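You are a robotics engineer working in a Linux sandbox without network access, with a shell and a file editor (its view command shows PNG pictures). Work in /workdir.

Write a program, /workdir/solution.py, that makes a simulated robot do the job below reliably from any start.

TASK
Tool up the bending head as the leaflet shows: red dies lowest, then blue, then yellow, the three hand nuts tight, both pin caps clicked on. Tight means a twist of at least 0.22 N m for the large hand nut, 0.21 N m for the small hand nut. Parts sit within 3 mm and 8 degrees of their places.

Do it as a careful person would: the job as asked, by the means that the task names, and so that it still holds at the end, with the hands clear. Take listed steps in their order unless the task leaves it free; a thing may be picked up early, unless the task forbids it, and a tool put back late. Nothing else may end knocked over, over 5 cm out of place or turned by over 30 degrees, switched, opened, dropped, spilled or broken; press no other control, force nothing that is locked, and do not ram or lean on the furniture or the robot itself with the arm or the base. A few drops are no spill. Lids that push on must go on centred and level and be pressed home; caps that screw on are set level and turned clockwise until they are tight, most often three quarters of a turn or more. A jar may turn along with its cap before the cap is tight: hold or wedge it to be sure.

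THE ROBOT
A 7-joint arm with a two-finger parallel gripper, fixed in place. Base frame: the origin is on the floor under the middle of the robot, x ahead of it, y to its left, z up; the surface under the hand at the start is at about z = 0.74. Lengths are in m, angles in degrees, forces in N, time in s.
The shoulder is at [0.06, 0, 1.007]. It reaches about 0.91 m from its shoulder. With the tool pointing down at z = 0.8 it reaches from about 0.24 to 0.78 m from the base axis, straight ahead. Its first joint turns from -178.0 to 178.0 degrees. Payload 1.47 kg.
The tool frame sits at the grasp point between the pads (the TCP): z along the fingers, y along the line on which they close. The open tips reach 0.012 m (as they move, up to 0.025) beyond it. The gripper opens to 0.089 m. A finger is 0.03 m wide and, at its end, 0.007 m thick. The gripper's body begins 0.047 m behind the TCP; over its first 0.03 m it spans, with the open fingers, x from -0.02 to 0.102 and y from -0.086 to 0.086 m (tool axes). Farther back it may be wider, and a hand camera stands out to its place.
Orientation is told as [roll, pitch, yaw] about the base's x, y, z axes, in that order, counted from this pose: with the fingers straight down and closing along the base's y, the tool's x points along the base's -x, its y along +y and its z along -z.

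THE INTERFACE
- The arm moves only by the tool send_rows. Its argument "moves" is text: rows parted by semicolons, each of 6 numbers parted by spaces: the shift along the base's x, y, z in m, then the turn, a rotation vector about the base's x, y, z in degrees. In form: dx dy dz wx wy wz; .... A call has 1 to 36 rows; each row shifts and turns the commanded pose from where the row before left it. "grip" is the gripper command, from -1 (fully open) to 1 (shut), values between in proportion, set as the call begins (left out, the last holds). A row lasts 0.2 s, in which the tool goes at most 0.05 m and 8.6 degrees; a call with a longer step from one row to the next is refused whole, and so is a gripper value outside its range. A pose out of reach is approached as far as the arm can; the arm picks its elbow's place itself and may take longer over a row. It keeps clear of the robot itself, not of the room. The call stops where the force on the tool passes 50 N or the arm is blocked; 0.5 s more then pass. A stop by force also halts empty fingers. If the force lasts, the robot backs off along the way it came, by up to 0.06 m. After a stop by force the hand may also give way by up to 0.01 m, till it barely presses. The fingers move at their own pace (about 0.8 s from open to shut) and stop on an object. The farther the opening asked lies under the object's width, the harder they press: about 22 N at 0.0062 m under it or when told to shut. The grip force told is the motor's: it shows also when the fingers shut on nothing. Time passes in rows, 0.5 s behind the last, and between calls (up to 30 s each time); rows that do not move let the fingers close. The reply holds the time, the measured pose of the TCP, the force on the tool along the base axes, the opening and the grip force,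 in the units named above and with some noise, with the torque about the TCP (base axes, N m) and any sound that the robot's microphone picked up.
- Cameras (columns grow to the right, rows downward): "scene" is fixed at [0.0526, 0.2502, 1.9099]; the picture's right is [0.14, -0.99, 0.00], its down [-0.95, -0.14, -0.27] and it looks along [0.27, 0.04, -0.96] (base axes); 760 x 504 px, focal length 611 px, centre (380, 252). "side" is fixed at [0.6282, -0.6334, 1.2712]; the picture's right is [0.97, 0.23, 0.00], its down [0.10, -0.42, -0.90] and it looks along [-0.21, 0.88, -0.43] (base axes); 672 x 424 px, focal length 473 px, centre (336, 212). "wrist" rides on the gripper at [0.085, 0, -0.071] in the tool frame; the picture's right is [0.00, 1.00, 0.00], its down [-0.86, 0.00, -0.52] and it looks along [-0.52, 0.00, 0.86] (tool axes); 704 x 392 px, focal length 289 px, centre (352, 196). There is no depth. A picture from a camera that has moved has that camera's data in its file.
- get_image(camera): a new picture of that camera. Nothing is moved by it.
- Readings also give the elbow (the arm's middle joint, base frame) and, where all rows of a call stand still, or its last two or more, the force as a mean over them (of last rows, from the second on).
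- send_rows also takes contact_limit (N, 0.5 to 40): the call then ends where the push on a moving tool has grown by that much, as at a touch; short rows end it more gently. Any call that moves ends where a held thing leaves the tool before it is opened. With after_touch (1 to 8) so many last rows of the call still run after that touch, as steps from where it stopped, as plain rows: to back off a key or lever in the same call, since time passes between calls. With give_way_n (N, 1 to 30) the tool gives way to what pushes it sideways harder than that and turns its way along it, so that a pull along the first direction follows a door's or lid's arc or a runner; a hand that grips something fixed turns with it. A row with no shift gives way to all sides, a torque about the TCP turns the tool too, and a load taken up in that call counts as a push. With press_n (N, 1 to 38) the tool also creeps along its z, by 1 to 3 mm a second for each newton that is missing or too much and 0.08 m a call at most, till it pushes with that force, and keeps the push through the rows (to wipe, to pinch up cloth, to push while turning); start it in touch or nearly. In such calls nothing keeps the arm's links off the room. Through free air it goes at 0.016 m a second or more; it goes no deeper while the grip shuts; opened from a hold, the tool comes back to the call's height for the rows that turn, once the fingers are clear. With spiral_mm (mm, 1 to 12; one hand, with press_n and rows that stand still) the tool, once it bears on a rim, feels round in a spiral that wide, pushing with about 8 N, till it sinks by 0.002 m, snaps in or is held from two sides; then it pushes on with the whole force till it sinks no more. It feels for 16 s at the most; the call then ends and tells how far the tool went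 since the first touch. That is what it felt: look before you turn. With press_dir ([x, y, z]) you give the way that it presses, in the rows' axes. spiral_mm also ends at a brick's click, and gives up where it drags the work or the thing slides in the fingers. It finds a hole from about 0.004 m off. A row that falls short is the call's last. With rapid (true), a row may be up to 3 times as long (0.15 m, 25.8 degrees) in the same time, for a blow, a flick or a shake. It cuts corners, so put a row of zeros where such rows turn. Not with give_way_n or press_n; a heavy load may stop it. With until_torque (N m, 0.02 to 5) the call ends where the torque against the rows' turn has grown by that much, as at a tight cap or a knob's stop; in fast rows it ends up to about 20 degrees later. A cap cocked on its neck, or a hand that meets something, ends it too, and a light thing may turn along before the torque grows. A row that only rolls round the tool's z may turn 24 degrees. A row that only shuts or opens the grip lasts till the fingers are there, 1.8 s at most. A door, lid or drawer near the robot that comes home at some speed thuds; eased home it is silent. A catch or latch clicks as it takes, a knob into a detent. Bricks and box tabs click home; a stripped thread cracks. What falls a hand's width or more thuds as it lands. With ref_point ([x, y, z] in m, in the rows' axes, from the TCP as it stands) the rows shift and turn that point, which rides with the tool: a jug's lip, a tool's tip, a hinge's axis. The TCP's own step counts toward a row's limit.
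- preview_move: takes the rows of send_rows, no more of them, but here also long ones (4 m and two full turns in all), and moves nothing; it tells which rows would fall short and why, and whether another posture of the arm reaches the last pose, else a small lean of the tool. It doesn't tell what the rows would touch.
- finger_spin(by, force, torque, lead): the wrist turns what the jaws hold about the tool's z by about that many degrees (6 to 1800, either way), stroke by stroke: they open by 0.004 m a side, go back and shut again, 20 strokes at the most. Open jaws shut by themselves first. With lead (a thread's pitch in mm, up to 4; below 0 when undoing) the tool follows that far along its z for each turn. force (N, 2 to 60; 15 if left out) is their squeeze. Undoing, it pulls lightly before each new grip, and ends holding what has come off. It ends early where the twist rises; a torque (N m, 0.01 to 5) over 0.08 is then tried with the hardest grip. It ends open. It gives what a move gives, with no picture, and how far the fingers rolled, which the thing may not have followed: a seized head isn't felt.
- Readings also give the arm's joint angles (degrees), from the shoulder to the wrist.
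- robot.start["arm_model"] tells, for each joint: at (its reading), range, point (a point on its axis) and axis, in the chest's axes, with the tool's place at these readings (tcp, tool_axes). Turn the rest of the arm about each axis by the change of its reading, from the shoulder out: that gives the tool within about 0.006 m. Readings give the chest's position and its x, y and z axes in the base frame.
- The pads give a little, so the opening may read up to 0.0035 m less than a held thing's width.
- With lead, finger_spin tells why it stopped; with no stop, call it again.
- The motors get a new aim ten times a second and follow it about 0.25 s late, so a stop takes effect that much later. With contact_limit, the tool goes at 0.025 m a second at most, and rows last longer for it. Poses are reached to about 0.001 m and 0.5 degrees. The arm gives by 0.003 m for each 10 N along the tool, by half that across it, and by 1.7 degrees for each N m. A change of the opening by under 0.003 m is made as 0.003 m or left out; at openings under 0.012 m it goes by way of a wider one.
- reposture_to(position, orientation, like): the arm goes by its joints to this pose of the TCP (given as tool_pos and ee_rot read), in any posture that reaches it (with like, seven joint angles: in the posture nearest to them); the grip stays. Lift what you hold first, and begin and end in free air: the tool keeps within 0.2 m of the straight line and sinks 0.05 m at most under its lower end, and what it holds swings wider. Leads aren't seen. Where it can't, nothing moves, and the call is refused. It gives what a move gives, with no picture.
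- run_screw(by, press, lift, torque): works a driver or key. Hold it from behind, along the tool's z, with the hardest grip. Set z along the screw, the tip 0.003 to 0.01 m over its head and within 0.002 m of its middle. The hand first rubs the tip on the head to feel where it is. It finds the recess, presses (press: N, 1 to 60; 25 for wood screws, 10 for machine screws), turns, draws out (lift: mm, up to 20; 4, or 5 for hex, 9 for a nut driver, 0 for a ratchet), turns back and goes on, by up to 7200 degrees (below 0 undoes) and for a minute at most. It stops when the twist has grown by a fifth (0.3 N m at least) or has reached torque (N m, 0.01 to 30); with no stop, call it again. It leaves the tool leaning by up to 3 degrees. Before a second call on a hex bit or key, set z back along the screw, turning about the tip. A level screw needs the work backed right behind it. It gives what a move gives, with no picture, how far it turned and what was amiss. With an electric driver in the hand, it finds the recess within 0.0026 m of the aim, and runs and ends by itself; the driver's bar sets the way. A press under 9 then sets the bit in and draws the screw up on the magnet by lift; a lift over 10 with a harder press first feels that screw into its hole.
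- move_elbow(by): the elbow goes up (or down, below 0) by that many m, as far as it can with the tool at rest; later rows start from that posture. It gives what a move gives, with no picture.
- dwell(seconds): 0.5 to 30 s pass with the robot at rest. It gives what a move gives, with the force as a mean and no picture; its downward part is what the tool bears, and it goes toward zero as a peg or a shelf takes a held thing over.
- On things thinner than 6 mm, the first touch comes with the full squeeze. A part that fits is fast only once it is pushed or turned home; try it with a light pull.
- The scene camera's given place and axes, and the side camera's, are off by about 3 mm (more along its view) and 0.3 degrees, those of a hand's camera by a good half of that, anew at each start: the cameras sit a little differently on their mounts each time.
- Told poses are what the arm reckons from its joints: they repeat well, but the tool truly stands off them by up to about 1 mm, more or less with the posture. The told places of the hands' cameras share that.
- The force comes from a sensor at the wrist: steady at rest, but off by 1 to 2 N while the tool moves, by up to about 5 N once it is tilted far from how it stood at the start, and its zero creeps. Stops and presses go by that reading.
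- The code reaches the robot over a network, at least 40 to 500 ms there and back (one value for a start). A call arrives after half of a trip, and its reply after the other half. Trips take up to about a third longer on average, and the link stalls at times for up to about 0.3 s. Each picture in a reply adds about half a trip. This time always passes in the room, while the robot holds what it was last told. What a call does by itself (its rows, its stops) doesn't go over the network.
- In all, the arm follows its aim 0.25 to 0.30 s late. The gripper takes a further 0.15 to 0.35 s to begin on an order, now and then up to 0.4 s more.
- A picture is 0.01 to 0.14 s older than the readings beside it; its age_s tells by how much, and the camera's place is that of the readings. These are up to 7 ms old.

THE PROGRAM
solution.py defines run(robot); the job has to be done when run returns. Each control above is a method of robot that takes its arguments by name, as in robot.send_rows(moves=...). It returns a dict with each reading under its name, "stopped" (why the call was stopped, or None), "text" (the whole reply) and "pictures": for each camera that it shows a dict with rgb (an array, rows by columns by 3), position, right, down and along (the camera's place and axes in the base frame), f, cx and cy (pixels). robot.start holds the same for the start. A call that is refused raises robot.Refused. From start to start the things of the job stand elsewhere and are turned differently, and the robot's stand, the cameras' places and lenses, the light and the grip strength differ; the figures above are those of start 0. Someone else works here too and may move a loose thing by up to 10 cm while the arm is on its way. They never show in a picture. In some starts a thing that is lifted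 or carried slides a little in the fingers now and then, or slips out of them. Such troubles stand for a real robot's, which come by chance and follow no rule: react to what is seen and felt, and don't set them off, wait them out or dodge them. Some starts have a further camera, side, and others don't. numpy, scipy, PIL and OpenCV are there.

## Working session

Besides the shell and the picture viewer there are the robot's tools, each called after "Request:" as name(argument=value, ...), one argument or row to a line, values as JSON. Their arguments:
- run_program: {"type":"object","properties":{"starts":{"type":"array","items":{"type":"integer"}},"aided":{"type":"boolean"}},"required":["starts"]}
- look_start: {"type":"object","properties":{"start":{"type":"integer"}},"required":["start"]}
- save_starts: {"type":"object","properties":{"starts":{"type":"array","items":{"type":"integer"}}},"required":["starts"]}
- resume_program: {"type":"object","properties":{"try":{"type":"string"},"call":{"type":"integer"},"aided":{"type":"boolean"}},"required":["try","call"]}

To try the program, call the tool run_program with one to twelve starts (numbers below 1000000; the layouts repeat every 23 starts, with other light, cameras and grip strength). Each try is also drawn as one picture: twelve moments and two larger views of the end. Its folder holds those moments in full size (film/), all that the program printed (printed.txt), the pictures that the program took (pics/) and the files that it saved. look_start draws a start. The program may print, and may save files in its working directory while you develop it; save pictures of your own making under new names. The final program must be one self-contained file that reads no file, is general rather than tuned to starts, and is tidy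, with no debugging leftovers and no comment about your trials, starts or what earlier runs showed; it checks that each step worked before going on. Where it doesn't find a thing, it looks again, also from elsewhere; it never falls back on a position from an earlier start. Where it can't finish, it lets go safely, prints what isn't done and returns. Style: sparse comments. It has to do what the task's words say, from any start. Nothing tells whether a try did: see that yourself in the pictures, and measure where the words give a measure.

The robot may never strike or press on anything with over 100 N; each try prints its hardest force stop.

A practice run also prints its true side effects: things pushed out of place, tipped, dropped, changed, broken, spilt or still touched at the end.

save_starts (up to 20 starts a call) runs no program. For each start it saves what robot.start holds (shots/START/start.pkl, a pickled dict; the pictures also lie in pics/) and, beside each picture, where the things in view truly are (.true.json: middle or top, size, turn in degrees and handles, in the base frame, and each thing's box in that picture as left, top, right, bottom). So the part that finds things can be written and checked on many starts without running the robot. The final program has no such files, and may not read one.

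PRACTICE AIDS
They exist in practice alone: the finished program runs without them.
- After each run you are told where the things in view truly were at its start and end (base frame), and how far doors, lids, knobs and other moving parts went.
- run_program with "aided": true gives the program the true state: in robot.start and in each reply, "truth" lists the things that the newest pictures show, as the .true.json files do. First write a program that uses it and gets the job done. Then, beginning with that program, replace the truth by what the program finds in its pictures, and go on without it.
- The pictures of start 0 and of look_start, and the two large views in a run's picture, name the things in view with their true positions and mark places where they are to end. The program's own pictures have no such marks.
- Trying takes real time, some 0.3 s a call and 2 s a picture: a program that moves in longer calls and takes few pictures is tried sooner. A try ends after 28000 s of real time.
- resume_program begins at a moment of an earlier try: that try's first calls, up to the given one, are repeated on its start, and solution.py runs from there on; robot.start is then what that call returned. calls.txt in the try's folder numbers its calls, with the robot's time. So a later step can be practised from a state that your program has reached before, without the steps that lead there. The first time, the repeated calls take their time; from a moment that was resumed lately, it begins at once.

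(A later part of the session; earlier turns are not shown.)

```bash
cd /workdir && cat src/e_parts.py src/f_bench.py
```

```text
# ---------------------------------------------------------------- grips and seats

Grip = collections.namedtuple("Grip", "pose width cost skew plain")
Step = collections.namedtuple("Step", "kind seat rim top catch", defaults=[0.0])
TIGHT = {"small hand nut": 0.21, "large hand nut": 0.22}
THREAD_TURNS = 6
MAX_LEAN = 66
ALIKE_UPSIDE_DOWN = "pin cap", *TIGHT


def plain_grips(kind):
    """Grips from straight above with which an upright part can be fitted."""
    top = THICKNESS.get(kind.split()[0]) or SHAPES[kind].hull[:, 2].max()
    x, y, width, depth = {"bend die": (-4, 8, 72, 17), "clamp die": (18.5, 0, 42, 15), "wiper die": (0, -5, 32, 15),
                          "pressure die": (0, 5, 32, 14), "tie bar": (26, 0, 28, 11), "drive pin": (0, 0, 18, 17),
                          "pin cap": (0, 0, 18, 12), "small hand nut": (0, 0, 26, 11),
                          "large hand nut": (0, 0, 37, 11)}[family(kind)]
    return [Grip(shift(x, y, top - depth + tip_depth(width)) @ down(heading), width, 0, 0, True) for heading in (0, 180)]


def family(kind):
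    return kind.split(" ", 1)[1] if kind.endswith("die") else kind


def pinches(kind):
    """Blocks of the part whose opposite faces can be gripped: axis, extents along x, y and z, and a handicap."""
    z = 0, THICKNESS.get(kind.split()[0], 16)

    def along(y, *spans):
        return [(axis, span, y, z, 12 * (k > 0)) for k, span in enumerate(spans) for axis in (1, 2)]

    def nut(flats, lobes):
        return [(1, (-6, 6), (-flats, flats), (14.6, 26.5), 0), (0, (-lobes, lobes), (-3, 3), (14.6, 26.5), 10)]

    return {"bend die": [(1, (-8, 0), (-28, 44), z, 0), (0, (-28, 8), (31, 61), z, 60), (0, (-28, 28), (-2, 8), z, 120),
                         (2, (-22, 16), (-12, 28), z, 0)],
            "clamp die": [(1, (0, 26), (-21, 21), z, 0), (0, (-16, 30), (-12, 12), z, 5), (2, (0, 24), (-20, 20), z, 0)],
            "wiper die": [*along((-21, 11), (-18, 16)), (0, (-50, 21), (-21, -9), z, 90)],
            "pressure die": along((-11, 21), (-18, 18), (-45, -15), (15, 45)),
            "tie bar": along((-14, 14), (-18, 18), (-42, -12), (12, 42)),
            "drive pin": [(1, (-2, 2), (-9, 9), (86.5, 107), 0)],
            "pin cap": [(1, (-2, 2), (-9, 9), (0, 18), 0)],
            "small hand nut": nut(13, 14), "large hand nut": nut(18.5, 20)}[family(kind)]


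def pads_on(block, axis, R, floors):
    """The tool, turned by R, where its pads cover the most of the block with the tips clear of the floors.

    Returns its pose, the share of the faces covered and the width between the pads.
    """
    middle, half = block.mean(1), np.ptp(block, axis=1) / 2
    spans = [(-1, 1) if k == axis else np.linspace(-0.9, 0.9, 7) for k in range(3)]
    faces = np.moveaxis(np.stack(np.meshgrid(*spans, indexing="ij"), -1), axis, 0).reshape(2, -1, 3) * half @ R
    tips = np.mgrid[-14:15:2, 0:1, -16:19].reshape(3, -1).T
    x, _, z = np.moveaxis(faces - tips[:, None, None], -1, 0)
    covered = (np.abs(x) < 14.5) & (z < -0.5) & (z > -34)
    cover = covered.mean(2).min(1)
    for floor in floors:
        cover *= apply(floor, middle + tips @ R.T)[:, 2] - np.abs(floor[2, :3] @ R) @ (16, half[axis] + 14, 0) > 2
    best = np.argmax(cover - np.abs(tips) @ (0.012, 0, 0.002))
    across = faces[covered[best], 1] if cover[best] else np.zeros(1)
    T = shift(*middle)
    T[:3, :3] = R
    T = T @ shift(*tips[best]) @ shift(0, (across.min() + across.max()) / 2, -tip_depth(np.ptp(across)))
    return T, cover[best], np.ptp(across)


@functools.cache
def grips(kind, start, end):
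    """Grips that serve to take the part from one of its rests and to put it down in another, or just over it."""
    shape, found = SHAPES[kind], plain_grips(kind) if start == end == 0 else []
    downs = -np.array([shape.rests[rest][2, :3] for rest in (start, end)])
    rolls = (0, 9, -9, 18, -18, 26, -26) if start == end == 0 else (0,)
    for (axis, *block, handicap), pitch, roll in itertools.product(pinches(kind), range(-60, 61, 10), rolls):
        y = np.eye(3)[axis]
        z, last = apply(turn(*y * pitch), downs[0]), np.eye(4)
        if np.abs(downs @ y).max() > 0.01 or downs[1] @ z < np.cos(np.radians(MAX_LEAN)):
            continue
        for ledge, drop in ((0, 0), (8.5, 0)) if start == end else itertools.product((0, 6), (0, 4, 8)):
            floors = shift(z=-ledge) @ shape.rests[start], shift(z=drop) @ shape.rests[end]
            T, cover, width = pads_on(np.array(block, float), axis, np.c_[np.cross(y, z), y, z] @ turn(roll)[:3, :3], floors)
            if cover < 0.28 or (T == last).all():
                continue
            cost, last = 10 + handicap + 40 * (1 - cover) + 2 * (drop + abs(roll)) + 0.6 * abs(pitch) * (start == end), T
            skews = (0, 15, -15, 30, -30, 45, -45) if width < 35 < shape.radius and start == end and not roll else (0,)
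            for pose in (T, T @ turn(z=180)):
                hand = apply(pose, hand_points(round(width + 4)))
                if shape.distance(hand).min() > 0 and min(apply(floor, hand)[:, 2].min() for floor in floors) > 1:
                    found += [Grip(pose, width, cost + 1.5 * abs(skew), skew, False) for skew in skews]
    return found


@functools.cache
def turns_left(kind):
    """For each rest of the part, how often it has to be turned over and put down before it can be fitted."""
    rests = range(len(SHAPES[kind].rests))
    turns = [0 if rest == 0 or kind == "drive pin" else np.inf for rest in rests]
    for _, start, end in itertools.product(rests, repeat=3):
        if turns[end] + 1 < turns[start] and grips(kind, start, end):
            turns[start] = turns[end] + 1
    return turns


def readings(thing):
    """The poses that look the same as the thing's, each with the rest that it comes nearest to."""
    shape, pose, found = thing.shape, thing.pose, []
    if shape.folds == 360 and np.hypot(*pose[2, :2]) > 0.05:
        pose = pose @ turn(z=bearing(-pose[2, :2]))
    folds = min(shape.folds, 12)
    for k in range(folds):
        T = pose @ turn(z=360 * k / folds)
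        found += [(T[2, :3] @ rest[2, :3], T, index) for index, rest in enumerate(shape.rests)]
    best = max(match for match, *_ in found)
    return [(T, index) for match, T, index in found if match > best - 0.08]


def leaflet_steps():
    """The parts in order with their seats on the head.

    A part meets its guide at rim and is free above top; a snap or a thread catches it that far over its seat.
    """
    def stack(die, place, rim, top):
        floors = PLATE + np.cumsum([0, *THICKNESS.values()])
        return [Step(f"{colour} {die} die", shift(*place, z), rim, top) for colour, z in zip(THICKNESS, floors)]

    return [*stack("bend", SPINDLE, 131.5, 145),
            Step("drive pin", shift(*DRIVE_HOLE, STACK - 86.5), STACK, STACK),
            *stack("clamp", SLOT, 120.5, 121),
            *stack("wiper", SQUARE_POST, 117, 128),
            *stack("pressure", np.mean(PINS, 0), 132.5, 134),
            *[Step("pin cap", shift(*pin, STACK), 132.5, 134, 2.5) for pin in PINS],
            Step("small hand nut", shift(*SQUARE_POST, STACK), 127.5, 128, 8),
            Step("tie bar", flat(*np.array(TIE_POST) / 2, STACK, bearing(TIE_POST)), 131.5, 145),
            *[Step("large hand nut", shift(*post, BAR_TOP), 144.5, 145, 9.5) for post in (SPINDLE, TIE_POST)]]


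def gap(points, things):
    """How near the points come to any of the things."""
    least = 100.0
    for thing in things:
        near = points[np.hypot(*(points[:, :2] - thing.middle[:2]).T) < thing.shape.radius + 65]
        if len(near):
            least = min(least, thing.distance(near).min())
    return least


def overlap(a, b):
    def inside(one, other):
        height = one.middle[2] if one.tipped else one.pose[2, 3] + 6
        return one.distance(np.r_[other.middle[:2], height][None])[0] < min(other.shape.radius, 12) - 3

    return inside(a, b) or inside(b, a)


# ---------------------------------------------------------------- looking and moving

LIFT = 44.0
STATIONS = (-380, 100), (-380, -130), (0, -190), (380, -130), (380, 100), (0, 130)


def stand_of(pin):
    return Thing("stand", shift(z=-5) @ pin.pose)


class Setback(Exception):
    """Something went wrong that a fresh try at the step may put right."""


class Failure(Exception):
    """The job cannot go on."""


class Bench:
    """What is known of the bench, and moves that keep clear of it."""

    def __init__(self, robot):
        self.robot, self.arm = robot, Arm(robot)
        self.solve = self.arm.kinematics.solve
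        self.lens, self.table = np.eye(4), 740.0
        self.head = None
        self.fixed, self.fitted, self.loose = [], [], []
        self.column = Thing("column", shift(*SHOULDER[:2], 700))
        self.wanted = {step.kind for step in leaflet_steps()}
        self.held = None
        self.ground = np.zeros((0, 2))
        self.last_place, self.strays, self.tried = {}, set(), []

    def view(self, camera="wrist"):
        picture = self.robot.get_image(camera=camera)["pictures"][camera]
        if camera != "wrist":
            return View(picture)
        view = View(picture, self.arm.opening)
        view.pose = view.pose @ self.lens
        return view

    def obstacles(self, but=None):
        loose = [thing for thing in self.loose if thing is not but]
        stands = [stand_of(thing) for thing in self.loose if thing.kind == "drive pin" and not thing.tipped]
        return [self.column, *self.fixed, *self.fitted, *loose, *stands]

    def tall_things(self):
        return [thing for thing in self.obstacles()[1:] if thing.hull[:, 2].max() > self.table + 32]

    def clearance(self, T, opening, things):
        hand = apply(T, hand_points(round(opening)))
        return min(gap(hand, things), hand[:, 2].min() - self.table + 1.5)

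    def posture(self, T, **limits):
        """The joint angles for this pose, if it is in reach with the forearm clear of tall things."""
        joints = self.solve(T, **limits)
        if joints is not None and gap(self.arm.kinematics.forearm(joints), self.tall_things()) > 56:
            return joints
        return None

    def headroom(self, T, things):
        """How far to raise this pose so that the hand and its load pass over everything."""
        points = apply(T, hand_points(round(self.arm.opening)))
        if self.held:
            points = np.vstack([points, apply(T @ self.held.pose, self.held.shape.hull)])
        lift = max(0.0, self.table + (LIFT if self.held else 60) - points[:, 2].min())
        while lift < 330 and gap(points + (0, 0, lift), things) < 14:
            lift += 10
        return lift

    def within_reach(self, polar):
        for _ in range(20):
            if self.solve(from_polar(polar), 180) is not None:
                break
            polar = polar + np.eye(6)[1] * 6 * np.sign(480 - polar[1])
        return from_polar(polar)

    def travel(self, goal):
        """Swing round the shoulder to the goal, as high as the things on the way call for."""
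        arm = self.arm
        a, b = to_polar(arm.aim), to_polar(goal)
        b[0] = a[0] + wrap(b[0] - a[0])
        a[3] = wrap(a[3] + arm.joints[6]) - arm.joints[6]
        n = int(max(np.abs(b - a) / (3, 30, 60, 7, 7, 7))) + 1
        way, tall = np.linspace(a, b, n + 1), self.tall_things()
        if self.held:
            way[1:-1, 2] = min(a[2], b[2])
        needs = way[:, 2] + [self.headroom(from_polar(p), tall) for p in way]
        apart = np.maximum(np.abs(np.arange(n + 1)[:, None] - np.arange(n + 1)) - 1, 0)
        needs = np.max(needs - (35 if self.held else 20) * apart, 1)
        way[:, 2] = np.minimum(np.maximum.accumulate(needs), np.maximum.accumulate(needs[::-1])[::-1])
        path = spaced([arm.aim, *map(self.within_reach, way), goal], 26 if self.held else 36)
        if not arm.follow(path + [goal] * 2):
            raise Setback("the move was stopped: " + str(arm.reply["stopped"]))
        arm.settle()

    def lookout(self, target, distance, heading, pitch):
        """The tool pose whose camera looks at the target."""
        T = down(heading, pitch)
        return shift(*(target - apply(T @ LENS, (0, -0.08 * distance, distance)))) @ T

    def look_from(self, T, room):
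        """A view from this pose, if the hand has that much room there."""
        if self.posture(T, fold_limit=158) is None or self.clearance(T, self.arm.opening, self.obstacles()) < room:
            return None
        self.travel(T)
        return self.view()

    def look_over(self, target, distance):
        """A view of the target from above, or from as near to above as the arm gets."""
        side = bearing(target[:2] - SHOULDER[:2])
        views = (self.look_from(self.lookout(target, distance + farther, side, pitch), 30)
                 for farther, pitch in itertools.product((0, 60, 120), (31, 20, 42, 8, 54, -5, 66)))
        return next(filter(None, views), None)

    def overlook(self, side):
        """Go by the joints to a pose high over the bench, with the elbow upright."""
        T = from_polar(np.array([side, 470, 1130, 0, 0, -25]))
        if not self.arm.jump(T, self.solve(T)):
            raise Failure("the arm was stopped on its way up")

    def untwist(self):
        arm = self.arm
        if np.abs(arm.joints[[2, 4]]).max() > 65:
            arm.line(shift(z=max(1, 1080 - arm.aim[2, 3])) @ arm.aim)
            self.overlook(to_polar(arm.aim)[0])

    def find_head(self):
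        side = to_polar(self.arm.aim)[0]
        for swing in (0, 45, -45, 85, -85):
            self.overlook(side + swing)
            views = [self.view(camera) for camera in ("scene", "wrist")]
            plans = [Plan(view, view.on_plane(view.centre, self.table + 25), 750) for view in views]
            heads = [head for plan in plans for head in plan.find("head", self.table)]
            self.head = max(heads, key=lambda head: head.score, default=None)
            if self.head and self.head.score > 0.45:
                self.fixed = [self.head]
                self.find_leaflet(plans)
                return
        raise Failure("the bending head was not found")

    def find_leaflet(self, plans):
        leaflets = [thing for thing in self.fixed if thing.kind == "leaflet"]
        leaflets += [thing for plan in plans for thing in plan.find("leaflet", self.table) if thing.score > 0.4]
        self.fixed = [self.head, *sorted(leaflets, key=lambda thing: -thing.score)[:1]]

    def calibrate(self):
        """Fit the head and the hand camera's mount together, from views all round."""
        head = self.head
        view = self.look_over(apply(head.pose, (0, 60, 0)), 400)
        if view:
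            plan = Plan(view, apply(head.pose, (0, 100, 25)), 400)
            head.pose = max(plan.find("head", self.table) + [Thing("head", head.pose, 0.3)], key=lambda t: t.score).pose
            self.find_leaflet([plan])
        views = [self.look_from(self.lookout(apply(head.pose, (5, 0, 90)), 215, yaw_of(head.pose) + heading, pitch), 12)
                 for heading, pitch in ((90, 28), (140, -12), (185, 0), (150, 25), (90, 0), (35, 22), (-5, 0))]
        views = list(filter(None, views))
        head.pose, share, step = align(head.shape, head.pose, views, (8, 8, 8, 0, 0, 2), (12, 8, 5, 3, 2, 1.5, 1.5),
                                       lens_freedom=(2, 2, 3, 0.3, 0.3, 0.3))
        if len(views) < 3 or share < 0.5:
            raise Failure("the bending head could not be measured")
        self.lens, self.table = nudge(np.eye(4), step), head.pose[2, 3]
        self.ground = apply(head.pose, head.shape.corners[0])[:, :2]

    def on_bench(self, place):
        x, y, _ = apply(inv(self.head.pose), place)
        return abs(x) < 700 and abs(y) < 420 and gap(place[None], [self.column]) > 50

    def plan(self, view, centre, reach):
        return Plan(view, np.r_[centre[:2], self.table + 25], reach)

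    def take_in(self, plan):
        """Bring the list of loose things up to date from a view; returns those that it shows upright."""
        screens, seen = self.fixed + self.fitted, []
        for kind in sorted(self.wanted):
            floor, count = self.table + 5 * (kind == "drive pin"), 7 if SHAPES[kind].probes[0][0] == "dark" else 3
            seen += [thing for thing in plan.find(kind, floor, count, screens)
                     if thing.score > 0.5 and self.on_bench(thing.middle)]
        unseen = [thing for thing in self.loose if thing.tipped or not plan.shows(thing, screens + self.loose)]
        self.loose = []
        for thing in sorted(seen + unseen, key=lambda t: 0.2 * (t in unseen) - t.score - 0.004 * t.shape.radius - t.tipped):
            others = [other for other in self.obstacles() if other.kind != "stand" or thing.kind != "drive pin"]
            if thing.tipped or not any(overlap(thing, other) for other in others if other not in self.fitted):
                self.loose.append(thing)
        return [thing for thing in self.loose if thing in seen]

    def sweep(self, first=None):
        """Plans of the whole bench, beginning over this place."""
        targets = [apply(self.head.pose, (*place, 0)) for place in STATIONS]
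        if first is not None:
            targets = [np.r_[first[:2], self.table], *sorted(targets, key=lambda target: np.linalg.norm(target - first))]
        for target in targets:
            view = self.look_over(target, 340)
            if view:
                yield self.plan(view, target, 340)
        if first is not None:
            yield self.plan(self.view("scene"), self.head.middle, 700)

    def screens_near(self, place):
        return [thing for thing in self.obstacles()[1:]
                if thing.kind != "stand" and gap(place[None], [thing]) < 100 and (thing.score > 0.75 or thing not in self.loose)]

    def suspects(self, kind, plan, seen):
        """Places in the plan where a thing of this kind may be lying any way up, the likeliest first."""
        unsure = [thing for thing in seen if thing.kind == kind or thing.score < 0.75]
        self.loose = [thing for thing in self.loose if thing.kind != kind or thing not in seen]
        found = []
        for place, size in plan.oddments([thing for thing in self.obstacles()[1:] if thing not in unsure]):
            if size < 2.5 * SHAPES[kind].radius + 50 and self.on_bench(place):
                poses = lying_poses(SHAPES[kind], np.r_[place[:2], self.table])
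                found.append(best_fit(kind, [plan], poses, min(36, 12 + size / 2), self.screens_near(place), 4))
        near = self.last_place[kind]
        return [thing.middle for thing in sorted(found, key=lambda t: np.linalg.norm(t.middle - near) / 1000 - t.score)
                if thing.score > 0.42][:3]

    def examine(self, kind, place):
        """Look at a place from three sides; returns the thing of this kind that lies there any way up, if one does."""
        side, shape = bearing(place[:2] - SHOULDER[:2]), SHAPES[kind]
        outlooks = (0, 0), (110, 0), (-110, 0), (60, 8), (-60, 8), (0, 54), (0, 31), (35, 42), (-35, 42), (0, 66)
        views = (self.look_from(self.lookout(place, distance, side + heading, pitch), 25)
                 for distance, (heading, pitch) in itertools.product((190, 250), outlooks))
        plans = [self.plan(view, place, 140) for view in itertools.islice(filter(None, views), 3)]
        if not plans:
            return None
        floor, screens = np.r_[place[:2], self.table], self.screens_near(place)
        thing = best_fit(kind, plans, lying_poses(shape, floor), 18, screens)
        if thing.score < (0.65 if self.tried else 0.54):
            leaning = best_fit(kind, plans, leaning_poses(shape, floor, shape.middle[2] + np.array([4, 12, 20])), 15, screens)
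            thing = max(thing, leaning, key=lambda fit: fit.score)
        if thing.score < 0.52:
            return None
        thing.tipped = tilt_of(thing.pose) > 6 or thing.pose[2, 3] > self.table + 4
        if not thing.tipped:
            thing.pose = flat(*thing.pose[:2, 3], self.table, yaw_of(thing.pose))
        self.loose = [other for other in self.loose if other.score > 0.75 or not overlap(thing, other)] + [thing]
        return thing

    def locate(self, kind):
        """A loose thing of this kind. One that has been dropped is looked for in every position."""
        self.loose = [thing for thing in self.loose if not (thing.kind == kind and thing.tipped)]
        trusted = kind not in self.strays or kind not in ALIKE_UPSIDE_DOWN
        found = [thing for thing in self.loose if thing.kind == kind and trusted]
        plans = self.sweep(self.last_place.setdefault(kind, self.head.middle))
        while not found:
            plan = next(plans, None)
            if not plan:
                self.strays.add(kind)
                raise Setback(f"the {kind} was not found")
            seen = self.take_in(plan)
            found = [thing for thing in seen if thing.kind == kind and trusted]
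            if not found and kind in self.strays:
                things = (self.examine(kind, place) for place in self.suspects(kind, plan, seen))
                found = list(itertools.islice(filter(None, things), 1))
        return max(found, key=lambda thing: thing.score)
```

```bash
cd /workdir && cat src/g_handling.py src/h_job.py
```

```text
# ---------------------------------------------------------------- taking and putting down

RELEASE = 6.0
STANDOFF = 70.0
Choice = collections.namedtuple("Choice", "grip part tool opening stops")


class Handler(Bench):
    """Takes loose parts, moving them or turning them over until they can be held for fitting."""

    def __init__(self, robot):
        super().__init__(robot)
        self.width = 0.0

    def fitting(self, step, hold, width):
        """For a part held so: its goal and how far above that the hand must let go, or None if it can't be done."""
        folds, options = min(SHAPES[step.kind].folds, 12), []
        for k in range(folds):
            goal = self.head.pose @ step.seat @ turn(z=360 * k / folds)
            end = goal @ inv(hold)
            options.append((abs(wrap(to_polar(end)[3])), goal, end))
        for _, goal, end in sorted(options, key=lambda option: option[0]):
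            if self.posture(end) is None or self.posture(shift(z=step.top + 15 - step.seat[2, 3]) @ end) is None:
                continue
            for short in range(0, 46 if step.seat[2, 3] < 100 else 1, 2):
                if self.clearance(shift(z=short) @ end, width + RELEASE, [self.head, *self.fitted]) > 1:
                    return goal, short
        return None

    @staticmethod
    def grip_options(thing, most_stops):
        """Cost, grip, the part's pose once gripped, and the stops on the bench that remain before it can be fitted."""
        options, turns = [], turns_left(thing.kind)
        for (pose, start), end in itertools.product(readings(thing), range(len(turns))):
            for grip in grips(thing.kind, start, end):
                stops = 0 if grip.plain or thing.kind == "drive pin" and end == 0 else 1 + turns[end]
                if stops <= most_stops:
                    pivot = shift(*apply(pose @ grip.pose, (0, 0, 15)))
                    options.append((150 * stops + grip.cost, grip, pivot @ turn(z=grip.skew) @ inv(pivot) @ pose, stops))
        return sorted(options, key=lambda option: option[0])

    def choose_grip(self, thing, step, most_stops=5):
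        """The best grip that has room."""
        things, least, best = self.obstacles(but=thing), np.inf, None
        for cost, grip, part, stops in self.grip_options(thing, most_stops):
            if cost >= least:
                break
            T = part @ grip.pose
            joints = self.posture(T)
            if joints is None or self.posture(shift(z=LIFT) @ T) is None:
                continue
            cost += 0.03 * abs(joints[6]) + max(0, joints[3] - 160) + 0.02 * np.linalg.norm(between(self.arm.aim, T)[3:])
            cost += sum(40 for tried in self.tried if np.linalg.norm(between(tried, T)) < 12)
            if cost >= least or grip.skew and gap(apply(part, thing.shape.hull), things) < 4:
                continue
            spares, around = ((25, 40, 54), things + [thing]) if grip.skew else ((12, 7), things)
            room, spare = max((min(3, *(self.clearance(T @ shift(z=-back), grip.width + spare, around)
                                        for back in (0, 20, 45))), spare) for spare in spares)
            if room < 0.3:
                continue
            cost += 4 * (3 - room) + 200 * (room < 1.5) + max(0, 12 - spare)
            if stops == 0 and step:
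                fitting = self.fitting(step, inv(grip.pose), grip.width)
                if not fitting and (thing.kind == "drive pin" or most_stops == 0):
                    continue
                cost, stops = (cost + 0.3 * fitting[1], 0) if fitting else (cost + 150, 1)
            if cost < least:
                least, best = cost, Choice(grip, part, T, grip.width + spare, stops)
        return best

    def stand_off(self, choice):
        T = choice.tool @ shift(z=-STANDOFF)
        self.arm.grip(choice.opening)
        self.travel(T if self.solve(T) is not None else self.within_reach(to_polar(T)))

    def close_in(self, thing, step):
        """Bring the hand before the thing, with a fresh look at it; returns the thing as seen there and a grip."""
        seen_from = None
        for _ in range(4):
            self.last_place[thing.kind] = thing.middle
            choice = self.choose_grip(thing, step)
            if seen_from is not None and (not choice or np.linalg.norm(between(seen_from, choice.tool)) < 25):
                return thing, choice
            if choice:
                self.stand_off(choice)
            if thing.tipped:
                return thing, choice
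            view = self.view() if choice else self.look_over(thing.middle, 200)
            seen_from = choice.tool if choice else np.eye(4)
            self.loose.remove(thing)
            seen = self.take_in(self.plan(view, thing.middle, 200)) if view else []
            seen = [other for other in seen if other.kind == thing.kind]
            if not seen:
                raise Setback(f"the {thing.kind} is not where it was")
            thing = min(seen, key=lambda other: np.linalg.norm(other.middle - thing.middle) - 200 * other.score)
        raise Setback(f"the {thing.kind} keeps changing its place")

    def grasp(self, thing, choice):
        arm, before = self.arm, self.arm.aim
        if abs(arm.opening - choice.opening) > 3:
            arm.grip(choice.opening)
        arrived = arm.line(choice.tool @ shift(z=-38)) and arm.feel(choice.tool, 6)
        if arrived:
            arm.grip(0)
        if not arrived or abs(arm.opening - choice.grip.width) > (2.5 if choice.grip.plain else 7):
            self.tried.append(choice.tool)
            self.strays.add(thing.kind)
            arm.grip(choice.opening)
            arm.follow(spaced([arm.aim, choice.tool @ shift(z=-38), before], 20))
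            raise Setback(f"the {thing.kind} was not gripped")
        hold = inv(arm.pose) @ choice.part
        hold[1, 3] = inv(choice.grip.pose)[1, 3]
        self.held, self.width = Thing(thing.kind, hold, tipped=not choice.grip.plain), arm.opening

    def pick(self, thing, step):
        """Lift a loose thing; returns the grip taken, or None if none has room."""
        thing, choice = self.close_in(thing, step)
        if choice:
            self.grasp(thing, choice)
            self.loose.remove(thing)
            self.ground = np.vstack([self.ground, thing.middle[:2]])
            if thing.kind == "drive pin" and not thing.tipped:
                self.fixed.append(stand_of(thing))
            self.arm.line(shift(z=LIFT) @ self.arm.aim, 8)
            self.check_hold()
        return choice

    def hold_is_lost(self):
        return self.arm.lost or self.arm.opening < self.width - 8

    def check_hold(self):
        if self.hold_is_lost():
            raise Setback(f"the {self.held.kind} slipped out of the hand")

    def measure_hold(self):
        """See how the part lies in the fingers, where it may have swung or slid; returns the change, None if unclear."""
        held, tool = self.held, self.arm.pose
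        view, expected, found = self.view(), tool @ held.pose, []
        if len(view.samples(held.shape.whole, expected)[0]) < 28:
            return None
        spin = 2 * (held.shape.folds < 360)
        pads = tool @ shift(z=tip_depth(self.width) - 10)
        for swing, slide in itertools.product(sorted(range(-88, 89, 8), key=abs), (0, 5, 10)):
            T = pads @ shift(z=slide) @ turn(y=swing) @ inv(pads) @ expected
            shape = held.shape.whole if held.tipped or abs(swing) > 24 else held.shape
            T, share, _ = align(shape, T, [view], (2, 2, 2, 3, 3, spin), (10, 6, 3, 2, 1.5, 1.5))
            found.append((T, share * min(1, len(view.samples(shape, T)[0]) / 30), shape))
            T, held.score, shape = max(found, key=lambda fit: fit[1])
            if held.score > 0.64 or held.score > 0.5 and abs(swing) > 24:
                break
        if held.score < 0.5:
            return None
        if np.linalg.norm(between(expected, T)[3:5]) < 1.3:
            level = nudge(T, np.r_[0, 0, 0, between(T, expected)[3:5], 0])
            T = align(shape, level, [view], (1, 1, 1, 0, 0, spin), (2, 1.5, 1.5))[0]
        held.pose = inv(tool) @ T
        return between(expected, T)

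    def free_places(self, near):
        """Places among those where things have lain, so surely on the bench, the nearest and roomiest first."""
        known = np.vstack([self.ground, *(thing.middle[:2] for thing in self.loose)])
        outline = cv2.convexHull(known.astype(np.float32))
        places, things = [], self.obstacles()
        for x, y in itertools.product(range(-480, 481, 24), range(-288, 241, 24)):
            place = apply(self.head.pose, (x, y, 0))
            radius = np.linalg.norm(place[:2] - SHOULDER[:2])
            if 330 < radius < 670 and cv2.pointPolygonTest(outline, tuple(place[:2]), True) > 25:
                room = min(gap(place[None] + (0, 0, 5), things), 100 if self.held.kind in self.strays else 65)
                places.append((np.linalg.norm(place - near) - 12 * room, place))
        return [place for _, place in sorted(places, key=lambda item: item[0])]

    def placings(self):
        """Ways to put the held part down, the nearest to upright first: rest, the part lying there, and the tool."""
        held, turns, things = self.held, turns_left(self.held.kind), self.obstacles()
        places = self.free_places(self.arm.aim[:3, 3])[:50]
        for rest in sorted(range(held.kind == "drive pin", len(turns)), key=turns.__getitem__):
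            tool = held.shape.rests[rest] @ inv(held.pose)
            drop = max(0, 1.5 - apply(tool, hand_points(round(self.width)))[:, 2].min())
            if 180 - tilt_of(tool) > MAX_LEAN + 6 or abs(tool[2, 1]) > 0.55 or drop > 12:
                continue
            for place, swing in itertools.product(places, (0, 30, -30, 60, -60, 90, -90, 135, -135)):
                spot = flat(*place, heading_of(self.arm.aim) - heading_of(tool) + swing)
                thing, T = Thing(held.kind, spot @ held.shape.rests[rest], tipped=rest > 0), spot @ shift(z=drop) @ tool
                if (gap(thing.hull, things) > 16
                        and all(self.posture(P, roll_limit=125, fold_limit=152) is not None
                                for P in (T, shift(z=LIFT) @ T, T @ shift(z=-45)))
                        and all(gap(apply(T @ shift(z=-back), hand_points(round(self.width + 12))), things) > 10
                                for back in (0, 40))):
                    yield turns[rest], thing, T

    def set_down(self, step):
        """Put the held part down at a free place, if possible so that the next grip is a better one."""
        arm = self.arm
        self.measure_hold()
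        useful = (placing for placing in self.placings() if not step or self.choose_grip(placing[1], step, placing[0]))
        placing = next(itertools.chain(useful, self.placings()), None)
        if not placing:
            raise Failure(f"there is no room to put down the {self.held.kind}")
        _, thing, T = placing
        self.travel(shift(z=LIFT) @ T)
        self.check_hold()
        arm.feel(shift(z=8) @ T, 4)
        arm.feel(shift(z=-1) @ T, 4, 2.5)
        self.let_go(10)
        arm.line(arm.aim @ shift(z=-45), 15)
        self.loose.append(thing)
        self.last_place[thing.kind] = thing.middle

    def let_go(self, spare=RELEASE):
        self.arm.grip(self.width + spare)
        self.held = None

    def take(self, step):
        """Take the step's part, first moving it or a neighbour if it can't be taken properly where it lies."""
        for _ in range(8):
            self.untwist()
            thing = self.locate(step.kind)
            choice = self.pick(thing, step)
            if choice and choice.stops == 0:
                return
            if choice:
                self.set_down(step)
                continue
            others = [other for other in self.loose if other.kind not in (step.kind, "drive pin")]
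            other = min(others, key=lambda t: np.linalg.norm(t.middle - thing.middle) - t.shape.radius, default=None)
            if not (other and np.linalg.norm(other.middle - thing.middle) < 130 and self.pick(other, None)):
                break
            self.set_down(None)
        raise Setback(f"the {step.kind} cannot be gripped")


# ---------------------------------------------------------------- the job

class Job(Handler):
    def __init__(self, robot):
        super().__init__(robot)
        self.steps = leaflet_steps()

    def lower(self, step, end, short):
        """Feed the part down its guide, feeling round for the way in where it catches; True once it is down."""
        arm, seat = self.arm, step.seat[2, 3]
        rim, low = step.rim - seat, short if short else -1.0
        for radius in (0.9, 1.4, 2.0, 1.2, None):
            heights = [(arm.aim - end)[2, 3]]
            while heights[-1] > low:
                slow = rim - 4 < heights[-1] < rim + 5 or heights[-1] < 4
                heights.append(max(low, heights[-1] - (1.5 if slow else 4.5)))
            done = arm.follow([shift(z=z) @ end for z in heights[1:]], contact_limit=5)
            self.check_hold()
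            left = (arm.pose - end)[2, 3]
            if done or left < max(short, step.catch) + 1.8:
                return True
            if radius is None:
                return False
            pressed = shift(z=left - 1.2) @ end
            turns = [(radius * min(1, (k + 4) / 12), np.radians(40 * k)) for k in range(19)]
            arm.follow([pressed, *(shift(r * np.cos(a), r * np.sin(a)) @ pressed for r, a in turns), pressed])

    def bring(self, step):
        """Hold the part just over its guide; returns the tool's pose at the seat and how far short to stop."""
        for _ in range(2):
            fitting = self.fitting(step, self.held.pose, self.width)
            if not fitting:
                break
            goal, short = fitting
            self.travel(shift(z=step.top + 15 - step.seat[2, 3]) @ goal @ inv(self.held.pose))
            self.check_hold()
            change = self.measure_hold()
            if change is None:
                break
            if np.linalg.norm(change) < 3:
                end = goal @ inv(self.held.pose)
                self.arm.line(shift(z=step.top + 4 - step.seat[2, 3]) @ end)
                return end, short
        raise Setback(f"the {step.kind} has shifted in the hand")

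    def regrip(self, step, thing):
        """Take hold of a part where it hangs on its guide; returns the same as bring."""
        choice = self.choose_grip(thing, step, 0)
        if not choice:
            raise Failure(f"the {step.kind} is stuck above its seat")
        self.stand_off(choice)
        self.grasp(thing, choice)
        seat = self.head.pose @ step.seat
        end = shift(z=(seat - thing.pose)[2, 3]) @ self.arm.aim
        return end, self.fitting(step, inv(choice.grip.pose), self.width)[1]

    def withdraw(self):
        hand = apply(self.arm.aim, hand_points(round(self.arm.opening)))
        self.arm.line(shift(z=max(5, self.table + 170 - hand[:, 2].min())) @ self.arm.aim, 15)

    def inspect(self, step):
        """Where the part sits on its guide, seen from above; None if it doesn't show there."""
        goal, shape = self.head.pose @ step.seat, SHAPES[step.kind]
        self.travel(shift(*apply(goal, shape.middle)[:2], self.table + 215) @ down(heading_of(self.arm.aim)) @ shift(-50))
        view, screens, found = self.view(), [self.head, *self.fitted], []
        yaws = range(0, 60, 12) if shape.folds == 6 else sorted(range(-40, 41, 8), key=abs) if "bend" in step.kind else (0,)
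        for height in np.arange(0, step.rim - step.seat[2, 3] + 3, 5):
            for yaw in yaws:
                T, share, _ = align(shape, goal @ flat(0, 0, height, yaw), [view], (1, 1, 2, 0, 0, 4 * (shape.folds < 360)),
                                    (6, 4, 2, 1.5, 1.5), screens)
                found.append(Thing(step.kind, T, share))
            best = max(found, key=lambda thing: thing.score)
            if best.score > 0.85:
                break
        return best if best.score > 0.55 else None

    def seated(self, step, thing):
        folds = SHAPES[step.kind].folds
        off = between(self.head.pose @ step.seat, thing.pose)
        if folds > 2:
            return np.hypot(*off[:2]) < 2.5 and abs(off[2]) < 4
        return np.hypot(*off[:2]) < 2.5 and abs(off[2]) < 2.5 and abs(wrap(off[5], 360 / folds)) < 7

    def square_up(self, step, thing):
        """Pinch a bend die's tab and turn the die so that its hole lies over the one in the plate."""
        arm, seat = self.arm, self.head.pose @ step.seat
        off = between(seat, thing.pose)[5]
        for depth in (13, 10, 7, 5):
            pinch = shift(-10, 45, THICKNESS[step.kind.split()[0]] + tip_depth(36) - depth) @ down(90)
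            path = [seat @ turn(z=yaw) @ pinch for yaw in np.linspace(off, 0, int(abs(off) / 3) + 2)]
            if all(self.clearance(T, 47, [self.head]) > 1.5 for T in path):
                break
        arm.grip(47)
        self.travel(shift(z=self.table + 190 - path[0][2, 3]) @ path[0])
        if arm.line(shift(z=25) @ path[0], 15) and arm.feel(path[0], 5, 3):
            arm.grip(0)
            arm.follow(path + path[-1:])
            arm.grip(43)
        self.withdraw()

    def is_fast(self):
        """Whether the held part resists a light pull."""
        return not self.arm.feel(shift(z=4) @ self.arm.aim, 4, 1)

    def click_on(self, step, end):
        """Press a cap home, first in the grip and then, if need be, with the finger tips."""
        arm, clicks = self.arm, self.arm.clicks
        arm.feel(shift(z=-6) @ end, 28, 1.5)
        fast = arm.clicks > clicks or arm.line(arm.pose) and self.is_fast()
        self.let_go()
        self.withdraw()
        if not fast:
            top = self.head.pose @ step.seat @ shift(z=18 + tip_depth(0)) @ down(heading_of(inv(self.head.pose) @ arm.aim))
            arm.grip(0)
            self.travel(shift(z=20) @ top)
            arm.feel(shift(z=-12) @ top, 34, 2)
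            self.withdraw()
            if arm.clicks == clicks:
                raise Setback(f"the {step.kind} did not click")

    def start_thread(self, step, end):
        """Give the nut a third of a turn; True if the thread has taken it."""
        arm, hold = self.arm, self.held.pose
        nut = shift(z=(arm.pose - end)[2, 3] - 0.3) @ end @ hold
        arm.follow([nut @ flat(0, 0, -a / 240, -a) @ inv(hold) for a in np.arange(7.5, 121, 7.5)], until_torque=0.2)
        return self.is_fast()

    def screw_down(self, step):
        arm, seat = self.arm, self.head.pose @ step.seat
        self.let_go(9)
        T = shift(*seat[:2, 3], arm.pose[2, 3]) @ down(heading_of(arm.aim))
        arm.follow([T @ turn(z=-a) for a in range(0, 121, 8)])
        for _ in range(4):
            if not arm.spin(360 * THREAD_TURNS / 2 + 60, step.catch / THREAD_TURNS, 0.3):
                break
        twist = self.tighten()
        self.withdraw()
        if twist < 1.2 * TIGHT[step.kind]:
            raise Setback(f"the {step.kind} is not tight")

    def tighten(self):
        """Turn the nut on in small steps, well past the twist asked for; returns the twist reached."""
        arm = self.arm
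        zero = arm.twist
        arm.grip(0)
        self.width, twists = arm.opening, [0.0]
        while len(twists) < 14 and min(twists[-2:]) < 0.34 and arm.opening < self.width + 1.4:
            arm.follow([arm.aim @ turn(z=1 if twists[-1] > 0.4 else 2)] * 2)
            twists.append(arm.twist - zero)
        self.let_go(9)
        return max(map(min, twists, twists[1:]))

    def put_on(self, step, end, short):
        """Feed the held part onto its guide, make it fast and let go of it."""
        for retry in range(4):
            if retry:
                end, short = self.bring(step)
            if self.lower(step, end, short) and (step.kind not in TIGHT or self.start_thread(step, end)):
                break
            if not self.arm.feel(shift(z=step.top + 15 - step.seat[2, 3]) @ end, 20):
                self.let_go()
                self.withdraw()
                raise Setback(f"the {step.kind} is jammed")
        else:
            self.strays.add(step.kind)
            raise Setback(f"the {step.kind} does not go on")
        if step.kind in TIGHT:
            self.screw_down(step)
        elif step.kind == "pin cap":
            self.click_on(step, end)
        else:
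            self.let_go()
            self.withdraw()

    def fit(self, step, thing):
        """Fit the step's part, which is the given thing if that is on its guide already."""
        if not thing:
            self.take(step)
            self.put_on(step, *self.bring(step))
        elif step.catch or (thing.pose - self.head.pose @ step.seat)[2, 3] > 2.5:
            self.put_on(step, *self.regrip(step, thing))
        thing = self.inspect(step)
        for _ in range(3):
            if not thing or "bend" not in step.kind or abs(between(self.head.pose, thing.pose)[5]) < 0.8:
                break
            self.square_up(step, thing)
            thing = self.inspect(step)
        if not thing or not self.seated(step, thing):
            self.strays.add(step.kind)
            raise Setback(f"the {step.kind} is not on its seat")
        self.fitted.append(thing)

    def recover(self, step):
        """Get the hand empty and clear of things."""
        arm, held = self.arm, self.held
        if held and self.hold_is_lost():
            self.strays.add(held.kind)
            self.last_place[held.kind] = arm.pose[:3, 3]
            self.let_go()
            arm.line(shift(z=max(5, self.table + 120 - arm.aim[2, 3])) @ arm.aim)
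        elif held:
            self.set_down(step if step and held.kind == step.kind else None)

    def prepare(self):
        self.arm.grip(FULL_OPENING)
        self.find_head()
        self.calibrate()
        for plan in self.sweep():
            self.take_in(plan)

    def do(self, step):
        self.tried = []
        for retry in range(8):
            try:
                self.recover(step)
                self.fit(step, retry and self.inspect(step))
                self.wanted = {later.kind for later in self.steps[len(self.fitted):]}
                return
            except (Setback, self.robot.Refused) as setback:
                print(f"Trying again: {setback}.")
        raise Failure(f"the {step.kind} could not be fitted")
```

```bash
cd /workdir && cat dev/wrap.py mk.sh n.sh tmp/inj.py tmp/ed.py dev/rep.py; cat dev/plan.py
```

```text
import sys,pickle,time,traceback; sys.path.insert(0,'/workdir/dev')
from dbg import overlay
DROP=0; DROPP={}; DROPROWS=12; SEED=0
np.set_printoptions(precision=2,suppress=True,linewidth=200)
import builtins; bprint=builtins.print
def print(*a,**k):
    if str(a[0]).startswith('Trying again') and DROP: return
    bprint(*a,**k)
class Proxy:
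    def __init__(s,r): s.r=r; s.n=0; s.start=r.start; s.Refused=r.Refused; s.log=open('log.txt','w',buffering=1); s.job=None; s.pics=[]; s.drops=0; s.done=set(); s.rng=np.random.default_rng(int(r.start['pictures']['wrist']['rgb'].sum())+SEED)
    def __getattr__(s,name):
        f=getattr(s.r,name)
        def call(**k):
            j=s.job
            if name=='send_rows' and DROP and j is not None and j.held and not j.arm.lost and sys._getframe(3).f_code.co_name=='travel' and s.drops<DROP and j.held.kind not in s.done and sys._getframe(5).f_code.co_name in('bring','set_down') and k['moves'].count(';')>6 and s.rng.random()<DROPP.get(family(j.held.kind),DROPP.get('other',0)):
                rows=k['moves'].split(';'); c=int(s.rng.integers(1,max(2,min(len(rows)-4,DROPROWS)))); s.drops+=1
                f(moves=';'.join(rows[:c])); f(moves=';'.join(rows[c:c+3]),grip=1-2*(j.width+8)/88.7); r=f(moves='0 0 0 0 0 0',grip=1); s.n+=3
                r['stopped']='a held thing left the tool'; m=('INJECT',j.held.kind,apply(inv(j.head.pose),np.array(r['tool_pos'])*1000).round(),'call',s.n); say(*m); bprint(*m); s.done.add(j.held.kind)
            else: s.n+=1; r=f(**k)
            if 'tool_pos' in r:
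                p=np.array(r['tool_pos'])*1000; j=s.job
                if j is not None and j.head is not None: p=apply(inv(j.head.pose),p)
                extra=[l for l in r['text'].split('\n') if l and not l.startswith(('time','tool_pos','ee_rot','ft_force','torque','gripper_width','grasp_force','joint','elbow','chest','mean force'))]; extra=[e.replace(': the force on the tool changed by as much as was asked; the commanded pose now lies on the row\'s line, as far along as the tool got',' touch') for e in extra]
                print(s.n,'%.1f'%r['time'],name if name!='send_rows' else sys._getframe(3).f_code.co_name,k.get('moves','').count(';')+1,{a:round(float(b),2) for a,b in k.items() if a not in('moves','like','position','orientation')} or '',p.round(1),'F',r['ft_force'],'M',r['torque'],'w',round(r['gripper_width']*1000,1),r['grasp_force'],'q',np.round(r['joint angles']).astype(int),extra or '',file=s.log)
            elif 'pictures' in r:
                print(s.n,name,k,file=s.log)
            return r
        return call
def say(*a): print('   #',*a,file=PX.log)
def ab(t): return ''.join(w[0] for w in t.kind.split())
def hd(j,T): return apply(inv(j.head.pose),T[:3,3]).round(2)
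class Dev(Job):
    def travel(s,goal):
        st=s.arm.settle; s.arm.settle=lambda:(np.abs(between(s.arm.pose,s.arm.aim)[:3]).max()>.9 and say('off',between(s.arm.pose,s.arm.aim)),st())
        try: super().travel(goal)
        finally: del s.arm.settle
    def view(s,camera='wrist'):
        v=super().view(camera); s.last=v
        PX.pics.append((PX.n,camera,cv2.imencode('.png',v.rgb)[1],v.pose,v.f,v.centre,s.arm.opening,s.arm.pose,s.held and (s.held.kind,s.held.pose))); return v
    def snap(s,things,tag,screens=(),whole=False):
        v=s.last; im=overlay(v,[(t.shape.whole if whole else t.shape,t.pose,[o for o in screens if o is not t]) for t in things],1.3)
        for t in things: cv2.putText(im,'%s %.2f'%(''.join(w[0] for w in t.kind.split()),t.score),tuple(np.clip(v.project(t.middle)*1.3+(12,0),-999,9999).astype(int).tolist()),0,.45,(0,255,255),1)
        cv2.imwrite('%04d_%s.jpg'%(PX.n,tag.replace(' ','_')),im)
    def take_in(s,plan):
        t=time.time(); r=super().take_in(plan); s.snap(r,'look'); say('look %.1fs'%(time.time()-t),[(ab(t),round(float(t.score),2)) for t in r],'known',len(s.loose)); return r
    def suspects(s,kind,plan,seen):
        t=time.time(); r=super().suspects(kind,plan,seen); say('suspects',kind,[apply(inv(s.head.pose),p).round().tolist() for p in r],'%.1fs'%(time.time()-t)); return r
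    def examine(s,kind,place):
        t0=time.time(); t=super().examine(kind,place); say('examine',kind,t and (apply(inv(s.head.pose),t.middle).round(),'down',-t.pose[2,:3],'%.2f'%t.score,t.tipped),'%.1fs'%(time.time()-t0))
        s.snap([t] if t else [],'exam '+kind,whole=True); return t
    def grasp(s,thing,c):
        say('grip',thing.kind,apply(inv(s.head.pose),thing.middle).round(),to_polar(c.tool).round(),'cost %.0f w %.0f skew %d stops %s open %.0f'%(c.grip.cost,c.grip.width,c.grip.skew,c.stops,c.opening)); super().grasp(thing,c)
    def set_down(s,step):
        t=time.time(); super().set_down(step); th=s.loose[-1]; say('setdown',th.kind,apply(inv(s.head.pose),th.middle).round(),'down',-th.pose[2,:3],'%.0fs'%(time.time()-t))
    def calibrate(s):
        h=s.head.pose; super().calibrate(); say('head',s.head.pose[:3,3],yaw_of(s.head.pose),between(h,s.head.pose),'lens',between(np.eye(4),s.lens),[(t.kind,round(float(t.score),2)) for t in s.fixed]); s.last.pose=s.last.pose@s.lens; s.snap(s.fixed,'calib')
    def measure_hold(s):
        c=super().measure_hold(); R=s.arm.pose[:3,:3].T; say('hold',s.held.kind,'change(tool)',c is not None and (R@c[:3],R@c[3:]),'%.2f'%s.held.score); s.snap([Thing(s.held.kind,s.arm.pose@s.held.pose,s.held.score)],'hold '+s.held.kind); return c
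    def lower(s,step,end,short):
        n=PX.n; r=super().lower(step,end,short); say('lower',step.kind,'end',apply(inv(s.head.pose),end[:3,3]),'short',short,r,'calls',PX.n-n); return r
    def inspect(s,step):
        t=super().inspect(step)
        if not t: say('seat',step.kind,None); s.snap([],'noseat'); return t
        say('seat',step.kind,between(step.seat,inv(s.head.pose)@t.pose),'%.2f'%t.score); s.snap([t],'seat '+step.kind,[s.head,*s.fitted]); return t
    def tighten(s):
        r=super().tighten(); say('twist',r); return r
    def screw_down(s,step):
        if not globals().get('NOSPIN'): return super().screw_down(step)
        s.let_go(9); s.withdraw()
    def seated(s,step,t): return globals().get('NOSPIN') and step.kind in TIGHT or super().seated(step,t)
    def fit(s,step,thing):
        try: super().fit(step,thing)
        except Setback as e:
            say('SETBACK',e); s.dump('r%d'%PX.n); cv2.imwrite('%04d_rec.jpg'%PX.n,s.view().rgb[:,:,::-1]); raise
    def dump(s,tag):
        d={k:v for k,v in s.__dict__.items() if k not in('robot','arm','solve','last','steps','travel')}
        enc=lambda v:('T',v.kind,v.pose,v.score,v.tipped) if isinstance(v,Thing) else [enc(x) for x in v] if isinstance(v,list) else v
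        a={k:v for k,v in s.arm.__dict__.items() if k not in('robot','kinematics','reply')}
        pickle.dump(({k:enc(v) for k,v in d.items()},a,{k:v for k,v in PX.start0.items() if k!='pictures'},PX.n),open('state_%s.pkl'%tag,'wb')); say('STATE',tag,'call',PX.n)
def revive(robot,path):
    d,a,st,n=pickle.load(open(path,'rb')); PX.start=PX.start0=st; PX.n=n; j=Dev(PX); j.arm.__dict__.update(a)
    if not a: j.arm.rest(); j.arm.aim=j.arm.pose
    dec=lambda v:Thing(*v[1:]) if isinstance(v,tuple) and v[0]=='T' else [dec(x) for x in v] if isinstance(v,list) else v
    j.__dict__.update({k:dec(v) for k,v in d.items()}); j.head=j.fixed[0]; return j
def run(robot):
    global PX
    PX=Proxy(robot); PX.start0=robot.start; t0=time.time()
    try:
        if RESUME: PX.job=j=revive(robot,RESUME)
        else: PX.job=j=Dev(PX); j.prepare()
        if 'before' in globals(): before(j)
        while len(j.fitted)<min(UNTIL,len(j.steps)):
            j.dump(len(j.fitted)); step=j.steps[len(j.fitted)]; d0=PX.drops; t1=time.time()
            try:
                j.do(step)
                if PX.drops>d0: print('OK',step.kind,'%.0fs'%(time.time()-t1))
            except Failure as e:
                if not DROP: raise
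                print('FAIL',e,'call',PX.n); say('FAIL',e); fam=family(step.kind)
                skip={'bend die':['drive pin','tie bar','large hand nut'],'wiper die':['small hand nut'],'pressure die':['pin cap'],'tie bar':['large hand nut']}.get(fam,[])+[fam]
                n=len(j.fitted); j.steps=j.steps[:n]+[s for s in j.steps[n:] if family(s.kind) not in skip]
                if j.held: j.let_go(); j.withdraw()
        j.dump(len(j.fitted))
        if 'extra' in globals(): extra(j)
        print('fitted',len(j.fitted))
    except Exception: print(traceback.format_exc()[-900:])
    finally: pickle.dump(PX.pics,open('pics.pkl','wb')); print('calls',PX.n,'real %.0f s'%(time.time()-t0))
#!/bin/bash
# usage: mk.sh UNTIL [RESUME] [extra.py]
cd /workdir; cat src/*.py dev/wrap.py $3 > solution.py
echo "UNTIL=$1; RESUME='$2'; NOSPIN=${NOSPIN:-0}" >> solution.py
python3 -c "import ast;ast.parse(open('solution.py').read())"
#!/bin/bash
# n.sh RUN FROMCALL TOCALL [maxlines]: notes between calls
f=$(ls -d /workdir/runs/$1|head -1)/log.txt
awk -v a=$2 -v b=$3 '/^[0-9]/{n=$1} n>=a&&n<=b&&(/^   #/||/stopped|reach|heard/){if($1=="#")print n,substr($0,6); else if(!/touch/){s=$0; sub(/F \[.*q \[[^]]*\]/,"",s); print s}}' $f | grep -v "^[0-9]* look\|STATE\|^[0-9]* off" | sed 's/array(//g; s/np\.//g; s/  */ /g; s/\. / /g; s/\.,/,/g; s/\.\]/]/g; s/\.0,/,/g; s/\.0\]/]/g; s/; the commanded pose.*//; s/change(tool)//; s/the move was stopped: //' | cut -c1-${W:-150} | head -${4:-40}
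DROP=8; DROPP={'other':0.3,'drive pin':0.6,'pin cap':0.5,'small hand nut':0.6,'large hand nut':0.5,'tie bar':0.5}; DROPROWS=12; SEED=1
def sub(f,a,b,n=1):
    f='/workdir/'+(f if '/' in f else 'src/'+f); s=open(f).read(); assert s.count(a)>=1,(f,a); open(f,'w').write(s.replace(a,b) if n==0 else s.replace(a,b,n))
def span(f,a,b,new):
    f='/workdir/'+(f if '/' in f else 'src/'+f); s=open(f).read(); i=s.index(a); j=s.index(b,i) if b else len(s); open(f,'w').write(s[:i]+new+s[j:])
import sys,os; sys.path.insert(0,'/workdir/dev')
from data import *
from dbg import overlay
g=load(sorted(f for f in os.listdir('/workdir/src') if f.endswith('.py'))); globals().update(g)
def job(run,tag):
    d,a,st,n=pickle.load(open(f'/workdir/runs/{run}/state_{tag}.pkl','rb'))
    j=Job(type('R',(),dict(start=st))); j.arm.__dict__.update(a)
    dec=lambda v:Thing(*v[1:]) if isinstance(v,tuple) and v[0]=='T' else [dec(x) for x in v] if isinstance(v,list) else v
    j.__dict__.update({k:dec(v) for k,v in d.items()}); j.head=j.fixed[0]; return j
def pics(run):
    out={}
    for n,cam,png,pose,f,c,op,tool,held in pickle.load(open(f'/workdir/runs/{run}/pics.pkl','rb')):
        out[n]=(png,pose,f,c,op if cam=='wrist' else None,tool,held)
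    return out
def mkview(p):
    png,pose,f,c,op=p[:5]
    return View(dict(rgb=cv2.imdecode(png,1),f=f,cx=c[0]+.5,cy=c[1]+.5,position=pose[:3,3]/1000,right=pose[:3,0],down=pose[:3,1],along=pose[:3,2]),op)
def ab(t): return ''.join(w[0] for w in t.kind.split())
import sys,os; sys.path.insert(0,'/workdir/dev')
from data import *
g=load(sorted(f for f in os.listdir('/workdir/src') if f.endswith('.py'))); globals().update(g)
D=pickle.load(open('/workdir/tmp/det.pkl','rb'))
for s in map(int,sys.argv[1:]):
    st=start(s); j=Job(type('R',(),dict(start=st))); d=[Thing(*x) for x in D[s] if x[0]!='stand']
    if not d or d[0].kind!='head':
        dd=pickle.load(open('/workdir/runs/%s/state_0.pkl'%{3:'015_start3',5:'019_start5',10:'019_start10'}[s],'rb'))[0]; d=[Thing(*v[1:]) for v in dd['fixed']+dd['loose']]
    j.head=d[0]; j.fixed=d[:2]; TP=truth_poses(truth(s),g)
    j.loose=[Thing(k,T) for k,T in TP.items()]
    for t in sorted(d,key=lambda t:-t.score):
        if t.kind in('pin cap','large hand nut') and t.score>.8 and j.on_bench(t.middle) and not any(overlap(t,o) or np.linalg.norm(t.middle-o.middle)<25 for o in j.obstacles()): j.loose.append(t)
    j.ground=np.array([t.middle[:2] for t in j.loose]); line=''; t0=time.time()
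    for step in j.steps:
        c=[t for t in j.loose if t.kind==step.kind]; nm=''.join(w[0] for w in step.kind.split())
        if c:
            t=c[0]; ch=j.choose_grip(t,step)
            if not ch:
                line+=' %s:NONE(r%.0f yaw%.0f at %s)'%(nm,np.hypot(*(t.middle-SHOULDER)[:2]),wrap(yaw_of(t.pose)-bearing(t.middle-SHOULDER)),apply(inv(j.head.pose),t.middle)[:2].round())
            elif ch.grip.cost>45 or ch.opening-ch.grip.width<10:
                p=to_polar(ch.tool); line+=' %s:%s r%.0f c%.0f lean%.0f sp%.0f'%(nm,'F' if ch.stops else 'D',p[1],ch.grip.cost,np.hypot(*p[4:]),ch.opening-ch.grip.width)+(' sk%d'%ch.grip.skew if ch.grip.skew else '')+(' roll%.0f'%np.degrees(np.arcsin(ch.tool[2,1])) if abs(ch.tool[2,1])>.05 else '')+(' TAB' if 'bend' in t.kind and ch.grip.width<50 else '')
            if s==0 and ch and not ch.stops: line+=' %s short %d'%(nm,j.fitting(step,inv(ch.grip.pose),ch.grip.width)[1])
            j.loose.remove(t)
            if ch and ch.stops:
                j.held=Thing(t.kind,inv(ch.grip.pose)); j.width=ch.grip.width; j.arm.aim=shift(z=44)@ch.tool
                pl=next((p for p in j.placings() if j.choose_grip(p[1],step,p[0])),None); j.held=None
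                line+='' if pl else ' %s->NOPLACE'%nm
            if t.kind=='drive pin': j.fixed.append(Thing('stand',t.pose))
        j.fitted.append(Thing(step.kind,j.head.pose@step.seat))
    print(s,line,'%.1fs'%(time.time()-t0),flush=True)
```

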